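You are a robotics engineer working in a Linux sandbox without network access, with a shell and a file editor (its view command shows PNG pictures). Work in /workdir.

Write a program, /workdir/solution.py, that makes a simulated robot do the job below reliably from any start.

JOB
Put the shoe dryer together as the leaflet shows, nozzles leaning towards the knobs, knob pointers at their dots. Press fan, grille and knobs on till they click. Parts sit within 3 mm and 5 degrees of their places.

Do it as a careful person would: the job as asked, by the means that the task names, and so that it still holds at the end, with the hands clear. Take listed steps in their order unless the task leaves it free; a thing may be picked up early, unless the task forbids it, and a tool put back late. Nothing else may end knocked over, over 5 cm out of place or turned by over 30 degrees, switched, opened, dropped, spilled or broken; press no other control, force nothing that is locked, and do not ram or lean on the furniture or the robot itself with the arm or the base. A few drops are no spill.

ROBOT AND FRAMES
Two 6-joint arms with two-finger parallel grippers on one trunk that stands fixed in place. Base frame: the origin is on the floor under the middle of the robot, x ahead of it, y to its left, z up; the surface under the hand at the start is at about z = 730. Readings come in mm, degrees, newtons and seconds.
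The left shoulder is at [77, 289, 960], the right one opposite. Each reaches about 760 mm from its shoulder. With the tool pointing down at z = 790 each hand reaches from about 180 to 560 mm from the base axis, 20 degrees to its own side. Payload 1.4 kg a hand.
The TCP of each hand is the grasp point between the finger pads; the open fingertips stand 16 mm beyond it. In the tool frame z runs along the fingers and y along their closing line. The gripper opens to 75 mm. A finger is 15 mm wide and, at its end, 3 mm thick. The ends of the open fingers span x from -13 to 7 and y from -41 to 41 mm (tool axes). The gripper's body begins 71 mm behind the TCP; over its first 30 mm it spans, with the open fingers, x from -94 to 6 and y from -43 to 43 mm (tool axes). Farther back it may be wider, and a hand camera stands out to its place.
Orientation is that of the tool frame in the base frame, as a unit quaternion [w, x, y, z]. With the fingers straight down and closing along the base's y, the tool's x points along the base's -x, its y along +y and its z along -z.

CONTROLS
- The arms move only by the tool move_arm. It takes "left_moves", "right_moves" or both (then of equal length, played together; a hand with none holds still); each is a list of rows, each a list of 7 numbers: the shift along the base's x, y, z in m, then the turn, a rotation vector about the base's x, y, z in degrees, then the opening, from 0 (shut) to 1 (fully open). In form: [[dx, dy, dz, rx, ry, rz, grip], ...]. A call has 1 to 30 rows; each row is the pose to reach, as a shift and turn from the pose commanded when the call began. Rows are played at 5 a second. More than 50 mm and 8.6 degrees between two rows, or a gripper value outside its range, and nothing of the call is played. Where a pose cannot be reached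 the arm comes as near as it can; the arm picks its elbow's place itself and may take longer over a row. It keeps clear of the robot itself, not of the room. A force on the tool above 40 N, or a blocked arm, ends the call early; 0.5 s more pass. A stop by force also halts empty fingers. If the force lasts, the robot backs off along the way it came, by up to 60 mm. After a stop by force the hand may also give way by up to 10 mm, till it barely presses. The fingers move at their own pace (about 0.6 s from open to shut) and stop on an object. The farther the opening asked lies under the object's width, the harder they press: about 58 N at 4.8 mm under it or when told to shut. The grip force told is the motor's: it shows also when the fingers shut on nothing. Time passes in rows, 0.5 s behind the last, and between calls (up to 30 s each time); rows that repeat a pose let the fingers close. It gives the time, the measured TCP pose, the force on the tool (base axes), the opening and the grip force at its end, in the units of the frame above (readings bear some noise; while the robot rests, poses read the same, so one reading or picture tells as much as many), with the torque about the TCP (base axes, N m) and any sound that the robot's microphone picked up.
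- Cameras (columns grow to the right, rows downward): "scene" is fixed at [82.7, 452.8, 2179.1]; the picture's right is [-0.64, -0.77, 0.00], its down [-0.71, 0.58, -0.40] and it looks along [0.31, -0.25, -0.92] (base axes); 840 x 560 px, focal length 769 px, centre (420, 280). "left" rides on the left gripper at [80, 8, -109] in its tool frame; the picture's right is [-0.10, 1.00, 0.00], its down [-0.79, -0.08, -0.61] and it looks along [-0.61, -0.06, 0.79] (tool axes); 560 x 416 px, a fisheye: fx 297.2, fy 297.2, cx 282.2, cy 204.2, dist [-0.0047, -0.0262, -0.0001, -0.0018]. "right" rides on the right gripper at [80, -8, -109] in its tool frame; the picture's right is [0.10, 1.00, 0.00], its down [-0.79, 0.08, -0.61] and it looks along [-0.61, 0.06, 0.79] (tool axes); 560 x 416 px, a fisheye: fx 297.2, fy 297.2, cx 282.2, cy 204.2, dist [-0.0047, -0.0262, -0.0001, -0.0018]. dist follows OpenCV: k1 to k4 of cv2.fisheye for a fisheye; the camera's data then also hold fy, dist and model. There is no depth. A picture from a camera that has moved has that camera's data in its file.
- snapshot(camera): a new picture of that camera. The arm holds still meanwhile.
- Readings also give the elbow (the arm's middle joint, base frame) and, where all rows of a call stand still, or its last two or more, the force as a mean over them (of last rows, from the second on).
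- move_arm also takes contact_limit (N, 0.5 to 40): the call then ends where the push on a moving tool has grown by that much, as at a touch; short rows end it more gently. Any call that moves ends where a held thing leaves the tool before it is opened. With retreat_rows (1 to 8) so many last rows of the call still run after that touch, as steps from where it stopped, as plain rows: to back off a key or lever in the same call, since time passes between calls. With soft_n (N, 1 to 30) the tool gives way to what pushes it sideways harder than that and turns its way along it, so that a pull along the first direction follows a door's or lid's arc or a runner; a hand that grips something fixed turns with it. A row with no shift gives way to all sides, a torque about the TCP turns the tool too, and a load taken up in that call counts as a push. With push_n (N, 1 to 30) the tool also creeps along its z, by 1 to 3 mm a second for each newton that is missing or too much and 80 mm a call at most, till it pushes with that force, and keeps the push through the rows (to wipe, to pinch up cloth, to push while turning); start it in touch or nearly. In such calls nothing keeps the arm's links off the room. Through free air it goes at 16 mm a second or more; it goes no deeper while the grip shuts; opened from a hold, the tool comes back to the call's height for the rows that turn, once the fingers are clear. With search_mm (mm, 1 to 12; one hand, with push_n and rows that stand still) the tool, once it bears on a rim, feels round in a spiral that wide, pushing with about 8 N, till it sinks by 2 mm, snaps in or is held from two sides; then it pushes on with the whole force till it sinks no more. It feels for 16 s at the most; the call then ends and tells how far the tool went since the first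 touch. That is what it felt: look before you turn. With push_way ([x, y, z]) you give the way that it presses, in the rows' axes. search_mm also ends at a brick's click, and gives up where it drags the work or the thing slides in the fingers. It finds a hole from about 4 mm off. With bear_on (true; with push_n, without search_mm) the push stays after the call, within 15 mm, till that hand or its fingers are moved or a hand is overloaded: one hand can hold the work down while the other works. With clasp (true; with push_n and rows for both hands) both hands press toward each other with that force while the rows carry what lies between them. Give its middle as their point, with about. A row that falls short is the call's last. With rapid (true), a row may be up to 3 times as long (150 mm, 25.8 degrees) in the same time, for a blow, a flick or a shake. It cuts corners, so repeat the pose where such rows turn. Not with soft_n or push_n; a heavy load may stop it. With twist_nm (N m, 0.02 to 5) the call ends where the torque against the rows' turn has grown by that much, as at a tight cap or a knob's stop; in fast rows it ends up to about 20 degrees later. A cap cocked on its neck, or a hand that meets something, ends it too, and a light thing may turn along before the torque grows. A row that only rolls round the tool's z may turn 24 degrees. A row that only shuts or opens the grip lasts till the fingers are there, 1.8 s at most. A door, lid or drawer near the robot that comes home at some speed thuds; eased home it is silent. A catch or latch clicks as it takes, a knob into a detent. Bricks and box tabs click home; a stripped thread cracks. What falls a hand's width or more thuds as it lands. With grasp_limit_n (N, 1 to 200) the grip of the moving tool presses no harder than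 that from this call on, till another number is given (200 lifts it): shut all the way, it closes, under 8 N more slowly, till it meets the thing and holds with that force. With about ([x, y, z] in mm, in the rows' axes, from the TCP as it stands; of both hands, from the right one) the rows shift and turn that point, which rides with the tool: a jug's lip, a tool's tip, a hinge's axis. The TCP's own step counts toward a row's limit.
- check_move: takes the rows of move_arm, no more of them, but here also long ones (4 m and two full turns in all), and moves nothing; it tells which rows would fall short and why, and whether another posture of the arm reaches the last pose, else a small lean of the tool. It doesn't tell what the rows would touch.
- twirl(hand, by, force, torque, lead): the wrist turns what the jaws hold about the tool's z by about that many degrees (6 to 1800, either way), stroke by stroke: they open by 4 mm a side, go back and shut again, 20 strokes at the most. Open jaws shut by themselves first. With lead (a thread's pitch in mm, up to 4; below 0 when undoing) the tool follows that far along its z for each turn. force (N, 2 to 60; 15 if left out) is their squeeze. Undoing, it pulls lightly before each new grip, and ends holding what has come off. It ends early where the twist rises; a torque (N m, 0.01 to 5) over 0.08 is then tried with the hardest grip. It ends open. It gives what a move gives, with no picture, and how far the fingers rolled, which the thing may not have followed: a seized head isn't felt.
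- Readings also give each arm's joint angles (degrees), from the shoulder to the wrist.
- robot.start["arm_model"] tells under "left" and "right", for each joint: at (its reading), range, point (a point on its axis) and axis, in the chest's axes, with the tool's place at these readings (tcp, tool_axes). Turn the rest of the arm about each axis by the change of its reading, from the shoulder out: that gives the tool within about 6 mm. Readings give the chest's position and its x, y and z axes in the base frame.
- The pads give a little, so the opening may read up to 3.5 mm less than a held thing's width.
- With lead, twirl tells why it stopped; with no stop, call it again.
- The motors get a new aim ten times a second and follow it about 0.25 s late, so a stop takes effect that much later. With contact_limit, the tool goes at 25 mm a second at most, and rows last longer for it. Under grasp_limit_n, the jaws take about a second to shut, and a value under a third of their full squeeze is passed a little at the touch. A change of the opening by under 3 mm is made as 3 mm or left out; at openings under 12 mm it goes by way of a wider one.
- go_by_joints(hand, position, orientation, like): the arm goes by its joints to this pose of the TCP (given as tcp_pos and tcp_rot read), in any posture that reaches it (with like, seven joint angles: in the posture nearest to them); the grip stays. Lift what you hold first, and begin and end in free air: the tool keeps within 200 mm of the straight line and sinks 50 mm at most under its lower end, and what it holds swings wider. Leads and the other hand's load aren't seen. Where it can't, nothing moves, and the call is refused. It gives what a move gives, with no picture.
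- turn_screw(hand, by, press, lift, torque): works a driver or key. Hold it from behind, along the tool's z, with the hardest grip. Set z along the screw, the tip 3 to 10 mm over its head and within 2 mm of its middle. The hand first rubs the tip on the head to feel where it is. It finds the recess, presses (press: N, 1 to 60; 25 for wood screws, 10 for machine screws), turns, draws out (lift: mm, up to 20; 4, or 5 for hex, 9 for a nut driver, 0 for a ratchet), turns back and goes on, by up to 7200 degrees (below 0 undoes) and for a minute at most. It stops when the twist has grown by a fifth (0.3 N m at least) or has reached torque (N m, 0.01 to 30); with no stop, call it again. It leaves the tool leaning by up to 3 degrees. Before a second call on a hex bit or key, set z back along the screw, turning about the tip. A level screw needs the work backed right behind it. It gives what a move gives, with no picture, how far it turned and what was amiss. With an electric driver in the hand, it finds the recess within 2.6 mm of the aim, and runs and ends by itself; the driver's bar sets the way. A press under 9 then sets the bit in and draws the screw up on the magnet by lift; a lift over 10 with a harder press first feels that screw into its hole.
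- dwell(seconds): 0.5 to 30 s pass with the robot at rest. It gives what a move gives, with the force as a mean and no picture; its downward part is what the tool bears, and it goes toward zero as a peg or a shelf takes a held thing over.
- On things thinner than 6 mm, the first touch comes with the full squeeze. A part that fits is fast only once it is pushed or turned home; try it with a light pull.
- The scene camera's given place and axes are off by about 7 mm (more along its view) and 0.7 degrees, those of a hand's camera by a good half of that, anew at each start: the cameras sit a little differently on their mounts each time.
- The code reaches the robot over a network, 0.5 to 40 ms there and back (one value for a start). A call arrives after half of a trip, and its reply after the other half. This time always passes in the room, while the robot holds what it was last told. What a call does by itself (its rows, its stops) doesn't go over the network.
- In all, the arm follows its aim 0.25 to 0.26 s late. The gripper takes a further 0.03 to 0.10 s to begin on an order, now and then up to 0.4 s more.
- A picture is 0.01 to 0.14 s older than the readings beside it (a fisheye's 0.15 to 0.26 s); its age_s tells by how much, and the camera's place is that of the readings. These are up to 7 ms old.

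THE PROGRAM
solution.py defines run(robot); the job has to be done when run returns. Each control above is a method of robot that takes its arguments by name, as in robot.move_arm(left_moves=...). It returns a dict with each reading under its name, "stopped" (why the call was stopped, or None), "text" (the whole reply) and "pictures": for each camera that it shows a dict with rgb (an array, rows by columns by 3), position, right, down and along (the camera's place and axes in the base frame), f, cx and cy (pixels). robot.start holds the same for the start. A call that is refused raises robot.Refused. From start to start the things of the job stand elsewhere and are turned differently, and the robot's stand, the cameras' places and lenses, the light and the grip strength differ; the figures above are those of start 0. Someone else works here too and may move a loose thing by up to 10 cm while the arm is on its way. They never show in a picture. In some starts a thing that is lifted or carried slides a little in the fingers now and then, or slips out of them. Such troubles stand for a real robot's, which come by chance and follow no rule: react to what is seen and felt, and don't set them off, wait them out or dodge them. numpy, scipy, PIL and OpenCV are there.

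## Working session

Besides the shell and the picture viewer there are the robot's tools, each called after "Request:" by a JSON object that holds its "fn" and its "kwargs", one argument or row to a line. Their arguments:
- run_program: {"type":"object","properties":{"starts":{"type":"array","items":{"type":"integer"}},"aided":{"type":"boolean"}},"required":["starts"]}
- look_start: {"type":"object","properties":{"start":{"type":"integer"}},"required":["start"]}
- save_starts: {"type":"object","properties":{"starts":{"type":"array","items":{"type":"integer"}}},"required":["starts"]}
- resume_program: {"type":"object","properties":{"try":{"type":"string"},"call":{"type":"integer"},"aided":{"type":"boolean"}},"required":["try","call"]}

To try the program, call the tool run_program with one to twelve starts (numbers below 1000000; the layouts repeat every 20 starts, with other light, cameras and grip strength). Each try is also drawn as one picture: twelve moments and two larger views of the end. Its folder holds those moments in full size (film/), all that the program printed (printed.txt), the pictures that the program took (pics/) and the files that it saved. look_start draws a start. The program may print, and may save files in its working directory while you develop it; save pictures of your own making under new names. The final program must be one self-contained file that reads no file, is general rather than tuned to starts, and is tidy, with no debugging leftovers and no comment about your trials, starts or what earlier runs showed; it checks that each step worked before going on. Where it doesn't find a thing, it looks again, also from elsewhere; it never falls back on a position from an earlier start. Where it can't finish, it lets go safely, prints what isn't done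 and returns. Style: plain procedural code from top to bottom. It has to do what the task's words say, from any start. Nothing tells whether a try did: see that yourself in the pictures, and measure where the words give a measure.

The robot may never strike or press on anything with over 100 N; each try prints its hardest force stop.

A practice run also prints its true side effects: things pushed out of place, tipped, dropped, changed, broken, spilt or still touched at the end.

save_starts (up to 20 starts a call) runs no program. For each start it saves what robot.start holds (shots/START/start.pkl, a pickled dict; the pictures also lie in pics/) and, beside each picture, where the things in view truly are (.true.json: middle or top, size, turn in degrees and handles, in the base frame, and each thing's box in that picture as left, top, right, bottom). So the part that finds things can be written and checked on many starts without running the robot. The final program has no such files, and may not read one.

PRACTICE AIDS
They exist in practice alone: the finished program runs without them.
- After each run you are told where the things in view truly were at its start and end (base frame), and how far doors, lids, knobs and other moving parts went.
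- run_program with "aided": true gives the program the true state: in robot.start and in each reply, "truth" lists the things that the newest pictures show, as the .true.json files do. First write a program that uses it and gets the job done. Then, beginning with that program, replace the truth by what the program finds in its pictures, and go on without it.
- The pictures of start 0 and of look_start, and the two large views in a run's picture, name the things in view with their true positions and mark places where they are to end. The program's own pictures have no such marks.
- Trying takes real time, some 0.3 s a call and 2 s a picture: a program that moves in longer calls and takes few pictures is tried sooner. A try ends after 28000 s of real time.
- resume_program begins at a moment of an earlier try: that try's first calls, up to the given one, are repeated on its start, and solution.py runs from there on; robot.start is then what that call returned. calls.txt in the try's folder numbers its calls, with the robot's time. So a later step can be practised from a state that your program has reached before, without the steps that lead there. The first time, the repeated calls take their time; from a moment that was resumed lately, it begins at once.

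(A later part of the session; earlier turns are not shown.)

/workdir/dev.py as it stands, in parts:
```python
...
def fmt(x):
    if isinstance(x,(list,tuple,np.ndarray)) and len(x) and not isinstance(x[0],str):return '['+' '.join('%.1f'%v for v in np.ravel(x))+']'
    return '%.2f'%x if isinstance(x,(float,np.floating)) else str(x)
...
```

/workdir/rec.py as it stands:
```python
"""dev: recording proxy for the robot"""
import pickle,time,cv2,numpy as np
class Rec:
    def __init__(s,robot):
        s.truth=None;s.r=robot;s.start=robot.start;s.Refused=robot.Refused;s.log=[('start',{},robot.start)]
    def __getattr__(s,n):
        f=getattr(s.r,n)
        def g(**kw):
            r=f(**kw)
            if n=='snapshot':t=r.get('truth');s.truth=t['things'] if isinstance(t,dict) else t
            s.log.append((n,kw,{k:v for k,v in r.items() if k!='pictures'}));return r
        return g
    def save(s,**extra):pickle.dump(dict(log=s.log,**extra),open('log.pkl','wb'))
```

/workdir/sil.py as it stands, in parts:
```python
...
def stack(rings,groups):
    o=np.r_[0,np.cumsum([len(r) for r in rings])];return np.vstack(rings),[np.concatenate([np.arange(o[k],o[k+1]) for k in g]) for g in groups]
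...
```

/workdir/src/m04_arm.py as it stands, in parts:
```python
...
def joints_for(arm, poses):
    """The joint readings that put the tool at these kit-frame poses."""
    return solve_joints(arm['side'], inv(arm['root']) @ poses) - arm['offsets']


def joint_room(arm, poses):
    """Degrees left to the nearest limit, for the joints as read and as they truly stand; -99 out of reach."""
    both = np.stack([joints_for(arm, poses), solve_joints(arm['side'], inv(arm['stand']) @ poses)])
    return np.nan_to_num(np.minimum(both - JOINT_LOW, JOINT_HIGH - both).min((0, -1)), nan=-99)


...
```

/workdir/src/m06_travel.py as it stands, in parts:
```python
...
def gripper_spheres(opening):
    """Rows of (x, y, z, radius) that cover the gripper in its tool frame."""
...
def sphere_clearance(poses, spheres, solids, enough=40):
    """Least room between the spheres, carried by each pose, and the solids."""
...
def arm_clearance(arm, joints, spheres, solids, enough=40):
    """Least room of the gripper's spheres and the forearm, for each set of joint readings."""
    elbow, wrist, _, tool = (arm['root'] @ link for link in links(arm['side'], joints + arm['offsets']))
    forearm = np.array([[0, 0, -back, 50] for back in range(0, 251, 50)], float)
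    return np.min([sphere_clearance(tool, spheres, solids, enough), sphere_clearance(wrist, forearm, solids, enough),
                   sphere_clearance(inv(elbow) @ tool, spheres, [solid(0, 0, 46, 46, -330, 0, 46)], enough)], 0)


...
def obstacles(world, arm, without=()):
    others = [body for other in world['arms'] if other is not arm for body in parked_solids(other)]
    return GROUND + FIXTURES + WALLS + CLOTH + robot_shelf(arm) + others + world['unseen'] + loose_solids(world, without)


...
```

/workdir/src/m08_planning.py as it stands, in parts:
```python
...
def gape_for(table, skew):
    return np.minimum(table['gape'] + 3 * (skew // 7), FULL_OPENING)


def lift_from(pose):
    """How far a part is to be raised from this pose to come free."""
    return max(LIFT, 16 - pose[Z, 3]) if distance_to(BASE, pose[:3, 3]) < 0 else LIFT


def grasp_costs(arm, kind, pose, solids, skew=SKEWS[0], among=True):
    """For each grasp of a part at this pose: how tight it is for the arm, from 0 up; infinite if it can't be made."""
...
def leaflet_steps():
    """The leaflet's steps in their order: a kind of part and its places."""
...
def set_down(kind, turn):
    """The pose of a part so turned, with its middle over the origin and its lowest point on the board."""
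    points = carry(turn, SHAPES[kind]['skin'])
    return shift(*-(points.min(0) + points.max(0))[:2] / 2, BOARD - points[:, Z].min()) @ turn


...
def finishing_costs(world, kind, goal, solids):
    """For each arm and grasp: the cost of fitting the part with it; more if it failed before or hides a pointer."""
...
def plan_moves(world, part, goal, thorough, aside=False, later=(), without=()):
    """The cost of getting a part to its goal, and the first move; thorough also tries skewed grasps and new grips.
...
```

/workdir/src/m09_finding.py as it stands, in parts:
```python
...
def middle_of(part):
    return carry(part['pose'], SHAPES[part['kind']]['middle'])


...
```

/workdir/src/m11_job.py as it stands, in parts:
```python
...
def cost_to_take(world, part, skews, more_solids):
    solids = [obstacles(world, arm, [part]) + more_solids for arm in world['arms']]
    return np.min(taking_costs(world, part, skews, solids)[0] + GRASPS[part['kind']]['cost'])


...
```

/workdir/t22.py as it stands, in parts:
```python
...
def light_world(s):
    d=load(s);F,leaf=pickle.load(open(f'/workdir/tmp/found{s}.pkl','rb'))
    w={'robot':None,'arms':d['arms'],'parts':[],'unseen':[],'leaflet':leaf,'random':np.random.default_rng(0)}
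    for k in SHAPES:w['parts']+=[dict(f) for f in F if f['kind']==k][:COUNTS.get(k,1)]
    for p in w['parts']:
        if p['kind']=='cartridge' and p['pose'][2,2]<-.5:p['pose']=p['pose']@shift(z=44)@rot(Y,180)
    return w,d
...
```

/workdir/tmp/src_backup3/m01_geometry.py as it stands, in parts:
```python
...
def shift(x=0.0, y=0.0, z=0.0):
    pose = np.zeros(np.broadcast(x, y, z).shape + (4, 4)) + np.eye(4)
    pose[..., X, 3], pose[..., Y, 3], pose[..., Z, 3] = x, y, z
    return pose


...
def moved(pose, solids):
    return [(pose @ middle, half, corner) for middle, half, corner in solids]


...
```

View /workdir/tmp/v.png

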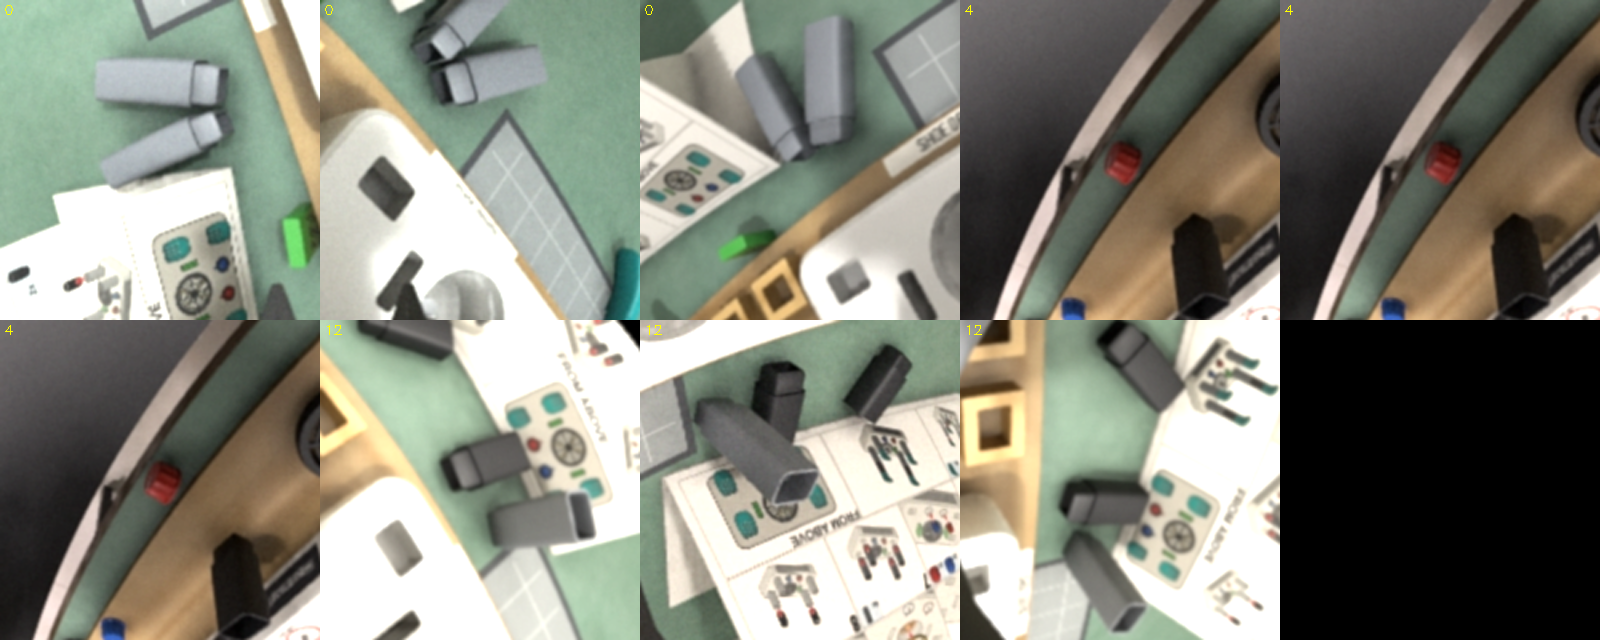

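```bash
cd /workdir; cat > t41.py <<'E'
from dev import *
from t22 import light_world
def why(w,p,extra=[],skews=SKEWS):
    kind,pose=p['kind'],p['pose'];table=GRASPS[kind]
    for arm in w['arms']:
        solids=obstacles(w,arm,[p])+extra;n=np.zeros(5,int);best=[]
        for sk in skews:
            tools=pose@table['poses']@sk[1];st=np.stack([tools,tools@shift(z=-table['back']),shift(z=lift_from(pose))@tools])
            u=np.flatnonzero(tools[:,2,2]<.3);n[0]+=len(u)
            room=joint_room(arm,st[:,u]);n[1]+=(room[0]>2).sum();u=u[room.min(0)>2];n[2]+=len(u)
            if not len(u):continue
            h=np.min([arm_clearance(arm,joints_for(arm,s[u]),HAND_SPHERES,solids,20) for s in st],0);n[3]+=(h>2).sum()
            g=gape_for(table,sk[0])
            for k,hh in zip(u[np.argsort(-h)[:40]],-np.sort(-h)[:40]):
                F=gripper_spheres(g[k])[:-len(HAND_SPHERES)];f=sphere_clearance(st[:,k],F,solids,6).min();o=sphere_clearance(st[:1,k],F,moved(pose,SHAPES[kind]['solids']),6).min()
                best.append((min(hh-2,f-.3,o-.3 if sk[0] else 9),hh,f,o,sk[0],np.degrees(np.arccos(-tools[k,2,2])),table['poses'][k][2,3],joint_room(arm,st[:,k]).min()))
            n[4]+=np.isfinite(grasp_costs(arm,kind,pose,solids,sk)).sum()
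        print(' ',arm['name'],n,*[fmt(b[1:]) for b in sorted(best,reverse=True)[:2]])
if __name__=='__main__':
  for s,k,at in ((0,'long',(203,66)),(0,'long',(215,118)),(4,'heat',(-218,83)),(3,'timer',(-200,-50)),(12,'short',(189,98)),(12,'short',(207,225)),(4,'long',(210,29))):
    w,d=light_world(s)
    for a in w['arms']:a['held']=None
    p=min([p for p in w['parts'] if p['kind'].startswith(k)],key=lambda p:norm(middle_of(p)[:2]-at));print(s,d['origin'],p['kind'],middle_of(p),'axis',p['pose'][:3,2],'y',p['pose'][:3,1]);why(w,p)
E
python3 t41.py
```

```text
0 [499.  -9. 799.] long duct [202.97  66.   -56.63] axis [ 0.89 -0.46 -0.  ] y [-0.46 -0.89 -0.04]
  left [49350  5494  4492     3     0] [2.3 -1.5 6.0 28.0 45.0 17.6 12.6] [-2.0 -1.9 6.0 31.8 45.3 17.6 9.0]
  right [49350  1628  1619     0     0] [-13.6 -17.5 2.4 41.0 72.1 28.0 17.9] [-13.6 -17.5 2.1 41.0 72.2 28.6 18.7]
0 [499.  -9. 799.] long duct [215.19 118.38 -50.66] axis [1.   0.04 0.02] y [ 0.02  0.05 -1.  ]
  left [50820  6073  4976     7     0] [-0.1 -2.0 2.4 41.0 48.2 -5.4 31.9] [2.6 -2.0 4.5 33.1 39.2 -2.9 6.3]
  right [50820   389   388     0     0] [-11.2 -17.0 5.9 41.0 72.5 15.4 2.2] [-11.2 -17.1 5.5 41.0 72.6 16.4 4.3]
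4 [449.  41. 799.] heat knob [-217.98   83.05  -56.87] axis [-0.99  0.09  0.06] y [-0.02 -0.68  0.73]
  left [23560  8201  7210     4     2] [4.4 1.0 6.0 41.0 25.9 7.8 40.0] [3.8 0.3 6.0 28.0 21.8 7.8 42.4]
  right [23560  6715  6101     0     0] [-4.8 -2.1 6.0 41.0 31.9 3.8 10.7] [-7.4 -2.5 6.0 41.0 31.9 5.3 11.0]
3 [499.  -9. 799.] timer knob [-207.68  -56.49  -57.53] axis [-0.97  0.23 -0.02] y [-0.05 -0.1   0.99]
  left [23080  5715  5199   527    96] [20.0 6.0 6.0 33.1 8.1 7.8 2.5] [12.2 6.0 6.0 20.5 1.7 10.0 2.6]
  right [23080  7541  6644   909    79] [10.2 3.4 6.0 0.0 9.1 10.0 6.4] [8.4 3.0 6.0 15.0 4.2 10.0 5.1]
12 [549. -59. 799.] short duct [188.9   97.74 -55.63] axis [ 0.97 -0.24  0.01] y [-0.24 -0.97 -0.02]
  left [46155  2696  2401     0     0] [-11.8 -11.9 4.6 33.1 52.7 -6.6 2.0] [-12.7 -2.8 6.0 33.1 57.3 -7.6 11.8]
  right [46155   347   345     0     0] [-15.4 -20.6 5.4 41.0 71.0 21.5 4.1] [-26.8 -27.4 2.9 41.0 71.0 -0.0 16.4]
12 [549. -59. 799.] short duct [206.76 225.25 -56.2 ] axis [ 0.73 -0.69  0.01] y [-0.69 -0.73 -0.02]
  left [46155  3683  2985     2     0] [3.2 -2.2 6.0 31.8 46.5 -5.4 9.2] [7.2 -4.7 6.0 41.0 44.8 -4.2 7.0]
  right [46155     0     0     0     0]
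4 [449.  41. 799.] long duct [209.87  28.71 -51.6 ] axis [1.   0.05 0.  ] y [ 0.   -0.01 -1.  ]
  left [49390  7128  5785    14    12] [20.0 6.0 6.0 41.0 28.6 1.5 2.2] [11.1 6.0 6.0 33.1 32.2 -0.0 14.9]
  right [49390  4659  4113     1     0] [-1.6 -17.1 -9.4 41.0 69.6 82.1 6.3] [-1.5 -17.1 -2.8 41.0 69.5 69.5 6.7]
```

```bash
cd /workdir; cat > t42.py <<'E'
from t41 import *
for s,at in ((3,(38,-241)),(3,(-38,-210)),(10,(16,-172)),(14,(146,-143)),(14,(41,-179))):
    w,d=light_world(s)
    for a in w['arms']:a['held']=None
    p=min([p for p in w['parts'] if p['kind']=='nozzle'],key=lambda p:norm(middle_of(p)[:2]-at))
    print(s,d['origin'],middle_of(p),'lean',-p['pose'][:3,0])
    steps=leaflet_steps();built=[b for k,pl in steps[:-1] for g in pl for b in moved(g['pose'],SHAPES[k]['solids'])]
    w['parts']=[q for q in w['parts'] if q['kind']=='nozzle']
    print(' take now',cost_to_take(w,p,SKEWS[:1],[]),cost_to_take(w,p,SKEWS,[]),'later',cost_to_take(w,p,SKEWS[:1],built),cost_to_take(w,p,SKEWS,built))
    w['unseen']=built
    for k,g in enumerate(steps[-1][1]):
        t=time.time();f=finishing_costs(w,'nozzle',g,[obstacles(w,a,[p]) for a in w['arms']])
        c,m=plan_moves(w,p,g,True);print('  goal',k,np.isfinite(f).sum(1),'%.1f'%c,len(m['chain']) if m else None,'%.0fs'%(time.time()-t),end=';')
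        w['unseen']=w['unseen']+moved(g['pose'],SHAPES['nozzle']['solids'])
    print()
E
python3 t42.py
```

```text
3 [499.  -9. 799.] [  38.35 -241.39  -10.58] lean [1.   0.   0.01]
 take now 0.35711980150096173 0.35711980150096173 later 0.35711980150096173 0.35711980150096173
  goal 0 [88 39] inf None 2s;  goal 1 [34 82] inf None 3s;  goal 2 [105  68] inf None 3s;  goal 3 [66 90] inf None 3s;
3 [499.  -9. 799.] [ -37.53 -210.02  -10.86] lean [1.   0.01 0.02]
 take now 0.3442828721300924 0.3442828721300924 later 0.3442828721300924 0.3442828721300924
  goal 0 [88 39] inf None 2s;  goal 1 [34 82] inf None 4s;  goal 2 [105  68] inf None 4s;  goal 3 [66 99] inf None 4s;
10 [449.  41. 799.] [  16.34 -171.56  -39.85] lean [ 0.37 -0.   -0.93]
 take now inf inf later inf inf
  goal 0 [80 34] inf None 1s;  goal 1 [49 89] inf None 1s;  goal 2 [82 39] inf None 1s;  goal 3 [57 75] inf None 2s;
14 [499.  41. 799.] [ 146.2  -143.13  -21.94] lean [0.25 0.97 0.02]
 take now 2.299296965072937 1.705142049936398 later 2.299296965072937 1.705142049936398
  goal 0 [68 27] inf None 1s;  goal 1 [44 79] inf None 2s;  goal 2 [100  58] inf None 2s;  goal 3 [74 94] inf None 2s;
14 [499.  41. 799.] [  40.87 -178.53  -10.68] lean [ 0.97 -0.26  0.01]
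 take now 0.546470168520784 0.546470168520784 later 0.7444299838003166 0.7444299838003166
  goal 0 [68 27] inf None 2s;  goal 1 [44 79] inf None 2s;  goal 2 [100  58] inf None 3s;  goal 3 [74 94] inf None 3s;
```

```bash
cd /workdir; cat > t43.py <<'E'
from t41 import *
s,at=3,(38,-241)
w,d=light_world(s)
for a in w['arms']:a['held']=None
p=min([p for p in w['parts'] if p['kind']=='nozzle'],key=lambda p:norm(middle_of(p)[:2]-at))
w['parts']=[q for q in w['parts'] if q['kind']=='nozzle']
T=GRASPS['nozzle'];P=T['poses']
pit=np.degrees(np.arctan2(P[:,0,2],-P[:,2,2])).round();kind=np.where(abs(P[:,1,1])>.9,np.sign(P[:,1,1]),0)
def desc(m):return {k:(int(pit[m&(kind==k)].min()),int(pit[m&(kind==k)].max()),int((m&(kind==k)).sum())) for k in (1,-1,0) if (m&(kind==k)).any()}
print('table',desc(kind<9))
for seatz in ((0,20),(20,38),(38,52),(52,64),(64,99)):
    m=((P@PAD)[:,2,3]>=seatz[0])&((P@PAD)[:,2,3]<seatz[1]);print(seatz,desc(m))
for a in w['arms']:
    S=obstacles(w,a,[p]);print(a['name'],'take',desc(np.isfinite(grasp_costs(a,'nozzle',p['pose'],S))))
    print('  goal',desc(np.isfinite(grasp_costs(a,'nozzle',leaflet_steps()[-1][1][1]['pose'],S))))
    for yaw in range(0,360,45):
        pose=shift(-150,-200)@rot(Z,yaw)@set_down('nozzle',rot(Y,-69));print('  belly',yaw,desc(np.isfinite(grasp_costs(a,'nozzle',pose,S))))
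E
python3 t43.py
```

```text
table {1: (-180, 179, 588), -1: (-179, 180, 587), 0: (-180, 180, 306)}
(0, 20) {1: (-180, 175, 91), -1: (-175, 180, 85), 0: (-180, 180, 146)}
(20, 38) {1: (-180, 179, 104), -1: (-176, 180, 112), 0: (-180, 180, 126)}
(38, 52) {1: (-179, 179, 122), -1: (-179, 179, 116)}
(52, 64) {1: (-178, 177, 126), -1: (-154, 177, 129)}
(64, 99) {1: (-123, 177, 128), -1: (-138, 152, 128)}
left take {}
  goal {1: (64, 104, 59), 0: (-180, 0, 12)}
  belly 0 {-1: (-35, -35, 1)}
  belly 45 {}
  belly 90 {-1: (-126, -90, 54)}
  belly 135 {-1: (-129, -90, 49)}
  belly 180 {1: (-103, -95, 2)}
  belly 225 {}
  belly 270 {1: (-44, -14, 49)}
  belly 315 {1: (-48, -10, 55)}
right take {-1: (-63, -4, 54)}
  goal {1: (32, 97, 80), 0: (0, 0, 17)}
  belly 0 {1: (-88, -35, 72)}
  belly 45 {1: (-93, -10, 138)}
  belly 90 {1: (-116, -14, 194), -1: (-93, -21, 117)}
  belly 135 {1: (-113, -55, 93), -1: (-129, -45, 131)}
  belly 180 {-1: (-98, -50, 71)}
  belly 225 {-1: (-129, -49, 133)}
  belly 270 {1: (-116, -45, 128), -1: (-126, -21, 180)}
  belly 315 {1: (-94, -10, 136), -1: (-83, -25, 81)}
```

```bash
cd /workdir; sed -n '466,531p' runs/021_start25/notes.txt | grep -v "stroke\|loaded\|^plan\|^check" | cut -c1-150; echo; grep -A9 "MOVE nozzle" runs/021_start26/notes.txt | grep "MOVE\|shut\|landed" | cut -c1-130
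```

```text
MOVE nozzle left [-146.9 210.2 -40.2] 0.37 to [79.0 345.0 -56.0] 1.00 skew 0.00 slant 44.00 2 1322 1461.86
shut nozzle 39.00 41.44 [-0.1 -1.0 0.2] [-0.0 0.3 0.2]
load nozzle [-0.8 1.0 -0.2 -0.1 -0.1 0.3] 0.54 0.66 slip 0.69 [-0.5 1.1 -0.4 -0.2 1.4 0.3] True #181
load nozzle [-0.1 -0.0 0.5 0.0 -0.2 0.0] 0.52 0.61 slip 0.60 [-0.5 -0.0 0.6 0.1 -1.8 0.0] True #182
load nozzle [0.1 -0.0 0.3 0.0 -0.2 0.0] 0.54 0.63 slip 0.64 [-0.1 -0.1 0.5 0.1 -0.6 -0.0] True #183
landed nozzle [-1.1 -1.2 -4.2 -0.1 0.6 -0.1] [1.8 0.7 0.0]
closer nozzle [0.6 -0.8 1.5 -0.3 0.1 -1.6] 0.85 3 #184
MOVE nozzle left [-70.7 215.0 -10.7] 1.00 to [49.0 98.0 127.0] 1.00 skew 0.00 slant 26.00 1 1355 1496.25
shut nozzle 39.00 40.74 [-0.5 0.1 0.1] [-1.2 0.3 0.6]
load nozzle [-0.6 0.7 0.3 -0.2 -0.2 0.1] 0.53 0.62 slip 0.63 [-0.4 0.7 0.1 -0.3 1.2 0.1] True #186
load nozzle [0.5 0.1 0.4 0.1 0.1 -0.1] 0.51 0.60 slip 0.64 [1.0 0.1 0.3 -0.0 2.8 -0.1] True #187
load nozzle [-0.2 0.0 0.2 0.1 -0.1 -0.0] 0.44 0.55 slip 0.58 [0.5 -0.1 -0.8 0.1 2.3 -0.1] True #188
landed nozzle [-9.8 2.5 -12.4 0.9 2.4 -0.0] [-3.1 1.6 -0.9]
seat nozzle [-1.8 -0.0 -1.1 0.1 2.3 -0.6] 0.35 [4.7 3.9 2.6 1.6 1.3] #189
MOVE nozzle right [-14.4 -339.9 -8.7] 1.00 to [49.0 -98.0 127.0] 1.00 skew 0.00 slant 31.00 1 1383 1519.33
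shut nozzle 39.00 40.69 [-0.2 1.2 -0.2] [-0.9 0.3 0.1]
load nozzle [-0.6 1.0 -0.5 -0.1 -0.2 -0.0] 0.39 0.48 slip 0.56 [-1.4 1.1 -0.1 -0.1 -3.6 -0.1] True #191
load nozzle [-0.2 0.0 -0.2 0.2 -0.0 -0.1] 0.44 0.56 slip 0.62 [-1.1 -0.0 0.7 0.2 -3.4 -0.2] True #192
load nozzle [0.2 -0.1 0.1 0.2 0.0 -0.1] 0.44 0.56 slip 0.64 [-1.0 -0.2 2.3 0.3 -2.4 -0.3] True #193
landed nozzle [-1.0 -3.0 0.6 -0.5 0.2 0.2] [3.5 2.4 6.3]
seat nozzle [-2.1 1.0 -1.4 -0.4 2.7 -0.5] 0.47 [6.3 5.4 3.7 2.9 0.5] #194
MOVE nozzle left [88.2 344.0 -8.1] 1.00 to [-49.0 98.0 67.0] 1.00 skew 0.00 slant 30.00 1 1417 1548.34
shut nozzle 42.00 27.73 [-0.0 -1.0 -0.3] [0.5 -1.3 1.5]
MISSED nozzle 
closer nozzle [-0.3 1.1 -0.1 1.0 -0.1 1.1] 0.88 3 #196
MOVE nozzle left [87.6 344.0 -8.2] 1.00 to [-6.0 345.0 -56.0] 1.00 skew 0.00 slant 1.00 2 1432 1564.42
shut nozzle 39.30 41.12 [-0.3 0.1 -0.1] [-0.8 -0.6 0.2]
load nozzle [-0.2 0.5 0.3 0.1 0.0 0.0] 0.38 0.49 slip 0.62 [-8.8 0.0 10.2 0.4 -11.2 0.2] True #198
load nozzle [-0.4 0.0 0.2 0.0 -0.1 0.1] 0.40 0.52 slip 0.62 [-8.3 -0.7 8.8 0.6 -10.8 0.2] True #199
load nozzle [-0.2 -0.2 0.4 0.1 0.0 0.0] 0.44 0.55 slip 0.61 [-6.7 -0.7 8.1 0.6 -8.6 0.1] True #200
landed nozzle [0.2 -1.2 -8.4 -0.1 0.3 -0.3] [-0.8 0.5 0.5]
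closer nozzle [1.1 0.1 0.9 0.3 -0.8 -0.4] 0.82 3 #201
MOVE nozzle left [3.0 344.6 -8.6] 1.00 to [-49.0 98.0 67.0] 1.00 skew 0.00 slant 30.00 1 1464 1591.02
shut nozzle 42.00 27.73 [-0.3 0.1 -0.0] [0.3 -1.2 1.5]
MISSED nozzle 
closer nozzle [-1.7 -1.2 0.3 -1.4 0.4 -1.1] 0.83 3 #203
MOVE nozzle left [2.2 344.7 -8.7] 1.00 to [-6.0 345.0 -56.0] 1.00 skew 0.00 slant 1.00 2 1480 1609.07
shut nozzle 39.00 41.12 [-0.4 0.5 -0.1] [0.7 0.1 0.4]
load nozzle [0.9 0.4 0.5 -0.0 0.3 0.0] 0.38 0.49 slip 0.66 [-6.8 -0.3 10.6 0.5 -10.5 -0.1] True #205
load nozzle [0.1 0.3 -0.2 -0.1 -0.1 0.0] 0.42 0.57 slip 0.67 [6.4 0.4 -6.0 -0.2 8.5 0.4] True #206
load nozzle [2.2 -0.0 1.0 0.1 0.9 -0.0] 0.42 0.56 slip 0.66 [0.6 -0.2 5.0 0.0 0.4 0.0] True #207
landed nozzle [3.8 -0.6 -8.1 -0.2 -0.3 -0.0] [0.8 0.0 -0.1]
closer nozzle [-0.7 0.7 0.8 0.2 -0.8 0.3] 0.83 3 #208

MOVE nozzle right [167.8 -215.6 -21.8] 1.00 to [49.0 98.0 127.0] 1.00 skew 0.00 slant 58.30 1 654 641.48
shut nozzle 22.30 17.62 [-0.0 -1.2 -0.1] [0.2 0.0 0.0]
landed nozzle [1.9 -1.6 0.4 -0.1 -0.4 -0.1] [1.1 0.4 5.7]
MOVE nozzle right [32.0 -371.8 -10.9] 1.00 to [49.0 -98.0 127.0] 1.00 skew 0.00 slant 36.00 1 707 694.30
shut nozzle 39.10 40.66 [0.5 0.1 -0.1] [1.7 -1.3 1.0]
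landed nozzle [1.7 0.6 3.4 0.3 -0.6 0.3] [2.3 0.9 6.1]
MOVE nozzle right [149.5 -331.9 -21.8] 1.00 to [-49.0 98.0 67.0] 1.00 skew 0.00 slant 49.94 1 761 751.43
shut nozzle 21.80 17.83 [2.5 1.5 0.3] [2.8 0.9 0.4]
landed nozzle [-0.4 -0.1 -1.0 -0.3 0.1 0.3] [0.1 0.4 5.0]
MOVE nozzle right [-19.1 -267.8 -11.0] 1.00 to [-49.0 -98.0 67.0] 1.00 skew 0.00 slant 21.00 1 801 786.13
shut nozzle 39.10 41.60 [-0.1 -0.6 -0.1] [0.3 0.2 0.8]
landed nozzle [-6.7 -3.5 -9.9 -0.6 1.9 -0.3] [-0.7 -0.4 0.8]
```

```bash
cd /workdir; ls; wc -l src/*.py; cat dev.py; cat full_run.py; cat ed.py
```

```text
__pycache__
ba.py
ba1.py
ba2.py
cal6.py
dev.py
dyn1.py
e1.py
e2.py
e3.py
ed.py
exp_peck.py
exp_search.py
exp_wall.py
full_run.py
geo1.py
kin1.py
kin2.py
kin3.py
lib0.py
mont.py
pics
rec.py
runs
shape1.py
shape2.py
shape3.py
shots
sil.py
solution.py
src
start0
survey_run.py
t1.py
t10.py
t11.py
t12.py
t13.py
t14.py
t15.py
t16.py
t17.py
t18.py
t19.py
t2.py
t20.py
t21.py
t22.py
t23.py
t24.py
t25.py
t26.py
t27.py
t28.py
t29.py
t3.py
t30.py
t31.py
t32.py
t33.py
t34.py
t35.py
t36.py
t37.py
t38.py
t39.py
t4.py
t40.py
t41.py
t42.py
t43.py
t5.py
t6.py
t7.py
t8.py
t9.py
tmp
tv.py
    99 src/m01_geometry.py
   101 src/m02_camera.py
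   112 src/m03_kit.py
   248 src/m04_arm.py
   120 src/m05_shapes.py
   213 src/m06_travel.py
   380 src/m07_seeing.py
   304 src/m08_planning.py
   204 src/m09_finding.py
   213 src/m10_handling.py
   134 src/m11_job.py
  2128 total
"""load src modules into one namespace for offline work"""
import glob,sys,pickle,time,json
import numpy as np
np.set_printoptions(precision=2,suppress=True,linewidth=170)
for _f in sorted(glob.glob('/workdir/src/m*.py')):
    exec(compile(open(_f).read(),_f,'exec'))
def mont(ims,cols,out,scale=1,labels=None):
    ims=[cv2.resize(i,None,fx=scale,fy=scale,interpolation=cv2.INTER_CUBIC if scale>1 else cv2.INTER_AREA) if scale!=1 else i.copy() for i in ims]
    H=max(i.shape[0] for i in ims);W=max(i.shape[1] for i in ims)
    rows=(len(ims)+cols-1)//cols;M=np.zeros((rows*H,cols*W,3),np.uint8)
    for k,i in enumerate(ims):
        y,x=k//cols*H,k%cols*W;M[y:y+i.shape[0],x:x+i.shape[1]]=i
        if labels is not None: cv2.putText(M,str(labels[k]),(x+4,y+14),0,0.45,(0,255,255),1)
    cv2.imwrite(out,M)
def bgr(v):return np.ascontiguousarray(np.clip(v['rgb'],0,255).astype(np.uint8)[...,::-1])
SURVEYS={int(f.split('start')[1].split('/')[0]):f for f in sorted(glob.glob('/workdir/runs/008_*/log.pkl')+glob.glob('/workdir/runs/010_*/log.pkl')+glob.glob('/workdir/runs/*/survey.pkl'))}
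def load(s):
    d=pickle.load(open(SURVEYS[s],'rb'))
    for v in d['views']:v['rgb']=v['rgb'].astype(np.float32);v['open']=v['open'].astype(np.float32)
    for a in d['arms']:
        set_calibration(a,a['calibration']);a['drift']=np.eye(4);a['aim']=a['joints'];a['tcp seen']=[]
        a['sightings']=[q if len(q)==3 else (solve_joints(a['side'],links(a['side'],q[0])[-1]@q[1]),q[2],q[3]) for q in a['sightings']]
    o=np.mean([inv(a['stand'])[:3,3] for a in d['arms']],0);d['origin']=np.array([round((o[0]-399)/50)*50+399,round((o[1]+59)/50)*50-59,799.])
    T={}
    for f in glob.glob(f'/workdir/shots/{s%20}/pics/*.true.json'):
        for t in json.load(open(f))['things']:T[tuple(t['centre'])]=dict(t,c=np.array(t['centre'])-d['origin'])
    d['truth']=list(T.values());return d
HC=np.array([[90,120,140],[255,255,255],[190,170,190],[30,30,30],[200,200,0],[0,200,0],[0,255,255],[0,130,255],[0,0,230],[255,60,0]],np.uint8)
def hueim(v):return HC[v['hues']]*(v['open'][...,None]>0)
def prep(d):
    for v in d['views']:v['arm']=0 if any(np.allclose(v['joints'],q[0],atol=1) for q in d['arms'][0]['sightings']) else 1 if any(np.allclose(v['joints'],q[0],atol=1) for q in d['arms'][1]['sightings']) else int(np.argmin([norm(gap(tool_pose(a,v['joints'])@a['mount'],v['pose'])) for a in d['arms']]))
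    for k,a in enumerate(d['arms']):
        c=np.median(np.vstack([board_colours(v) for v in d['views'] if v['arm']==k]),0);a['tint']=c/c[1]
    for v in d['views']:label_hues(v,d['arms'][v['arm']]['tint'],[])
    d['leaflet']=find_leaflet(d['views'],np.random.default_rng(0))
    for v in d['views']:label_hues(v,d['arms'][v['arm']]['tint'],d['leaflet'])
    return d
TN={'fan grille':'grille','charcoal cartridge':'cartridge','dryer nozzle':'nozzle'}
def bbox_centre(kind,pose):
    P=SHAPES[kind]['edges'][:,:3];return carry(pose,(P.min(0)+P.max(0))/2)
def tilt_of(pose):return np.degrees(np.arccos(np.clip(pose[2,2],-1,1)))
def tile(v,kind,pose,size=130,screens=[]):
    sh=SHAPES[kind];P=edge_evidence(v,sh,pose,2,screens);uv=project(v,P[0]);al=project(v,carry(pose,sh['inside']))
    c=(al.max(0)+al.min(0))/2;w=int(min((al.max(0)-al.min(0)).max(),300)*.65)+5
    t=cv2.resize(cv2.getRectSubPix(bgr(v),(2*w,2*w),(float(np.clip(c[0],0,559)),float(np.clip(c[1],0,415)))),(size,size),interpolation=cv2.INTER_CUBIC)
    for u,ok in zip((uv-np.clip(c,0,[559,415]))*size/(2*w)+size/2-.5,P[3]):cv2.circle(t,(int(round(u[0])),int(round(u[1]))),0,(255,0,255) if ok else (0,255,255),-1)
    return t
def tile2(v,kind,pose,size=260,screens=[],reach=2):
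    sh=SHAPES[kind];P=edge_evidence(v,sh,pose,reach,screens);uv=project(v,P[0]);al=project(v,carry(pose,sh['inside']))
    c=np.clip((al.max(0)+al.min(0))/2,0,[559,415]);w=int(min((al.max(0)-al.min(0)).max(),300)*.65)+5
    t=cv2.resize(cv2.getRectSubPix(bgr(v),(2*w,2*w),(float(c[0]),float(c[1]))),(size,size),interpolation=cv2.INTER_CUBIC)
    if len(uv):
        n=unit((project(v,P[0]+0.05*unit(P[2]))-uv))
        for u,u2,ok in zip((uv-c)*size/(2*w)+size/2-.5,(uv+n*P[1][:,None]-c)*size/(2*w)+size/2-.5,P[3]):
            if ok:cv2.line(t,tuple(np.round(u).astype(int)),tuple(np.round(u2).astype(int)),(255,0,255),1)
            cv2.circle(t,tuple(np.round(u).astype(int)),0,(0,0,255) if ok else (0,255,255),-1)
    return t
def world_after_survey(robot,s):
    d=prep(load(s));F,leaf=pickle.load(open(f'/workdir/tmp/found{s}.pkl','rb'))
    w={'robot':robot,'arms':d['arms'],'parts':[],'unseen':[],'leaflet':leaf,'heard':[],'random':np.random.default_rng(0),'t0':time.time()}
    for k in SHAPES:w['parts']+=[dict(f) for f in F if f['kind']==k][:COUNTS.get(k,1)]
    if robot is not None:note_readings(w,robot.start)
    for a in w['arms']:a['aim']=a['joints']
    return w,d
LOG=[];TILES=[];CUR=[]
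def fmt(x):
    if isinstance(x,(list,tuple,np.ndarray)) and len(x) and not isinstance(x[0],str):return '['+' '.join('%.1f'%v for v in np.ravel(x))+']'
    return '%.2f'%x if isinstance(x,(float,np.floating)) else str(x)
def note(tag,view,kind,pose,*rest):
    line=f"{tag} {fmt(kind)} "+' '.join(fmt(r) for r in rest)
    if view is not None:
        if CUR and getattr(CUR[0]['robot'],'truth',None):
            o=np.mean([inv(a['stand'])[:3,3] for a in CUR[0]['arms']],0);o=np.array([round((o[0]-399)/50)*50+399,round((o[1]+59)/50)*50-59,799.])
            c=bbox_centre(kind,pose);T=[dict(t,c=np.array(t['centre'])-o) for t in CUR[0]['robot'].truth if TN.get(t['name'],t['name'])==kind]
            if T:
                t=min(T,key=lambda t:norm(t['c']-c));view['truth']=t;line+=f" ERR{fmt(c-t['c'])} tilt {tilt_of(pose):.0f}/{t['tilt']}"
        line+=f' #{len(TILES)}';TILES.append((tag,kind,pose,{k:(v.round().astype(np.uint8) if k in('rgb','open') else v) for k,v in view.items() if k not in('light','pale','arm')}))
    with open('notes.txt','a') as f:f.write(line+'\n')
def save_tiles():pickle.dump(TILES,open('tiles.pkl','wb'))
def full_view(v):return dict(v,rgb=v['rgb'].astype(np.float32),open=v['open'].astype(np.float32))
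def truth_of(robot,origin,name,near):
    robot.snapshot(camera='scene')
import sys,traceback
sys.path.insert(0,'/workdir')
import dev
from dev import *
from rec import Rec
def run(robot):
    r=Rec(robot);made=[]
    orig=dev.new_world
    def nw(rb):
        w=orig(rb);w['t0']=time.time();made.append(w);CUR.append(w);return w
    dev.new_world=nw
    try:dev.run(r)
    except Exception:print(traceback.format_exc()[-700:])
    finally:
        save_tiles();r.save();w=made[0];print(len(r.log),'calls',round(time.time()-w['t0']),'s')
        pickle.dump({k:v for k,v in w.items() if k!='robot'},open('world.pkl','wb'))
"""dev: small replace helper"""
import glob
def rep(mod,old,new):
    f=glob.glob(f'/workdir/src/{mod}*.py')[0];s=open(f).read()
    assert s.count(old)==1,(mod,s.count(old),old[:60])
    open(f,'w').write(s.replace(old,new))
def func(mod,name,new):
    f=glob.glob(f'/workdir/src/{mod}*.py')[0];s=open(f).read()
    a=s.index(f'\ndef {name}(')+1;lines=s[a:].split('\n');n=1
    while n<len(lines) and (not lines[n] or lines[n][0] in ' )'):n+=1
    while not lines[n-1].strip():n-=1
    b=a+len('\n'.join(lines[:n]))
    s=s[:a]+new.strip('\n')+s[b:] if new.strip() else s[:a]+s[b:].lstrip('\n')
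    open(f,'w').write(s)
```

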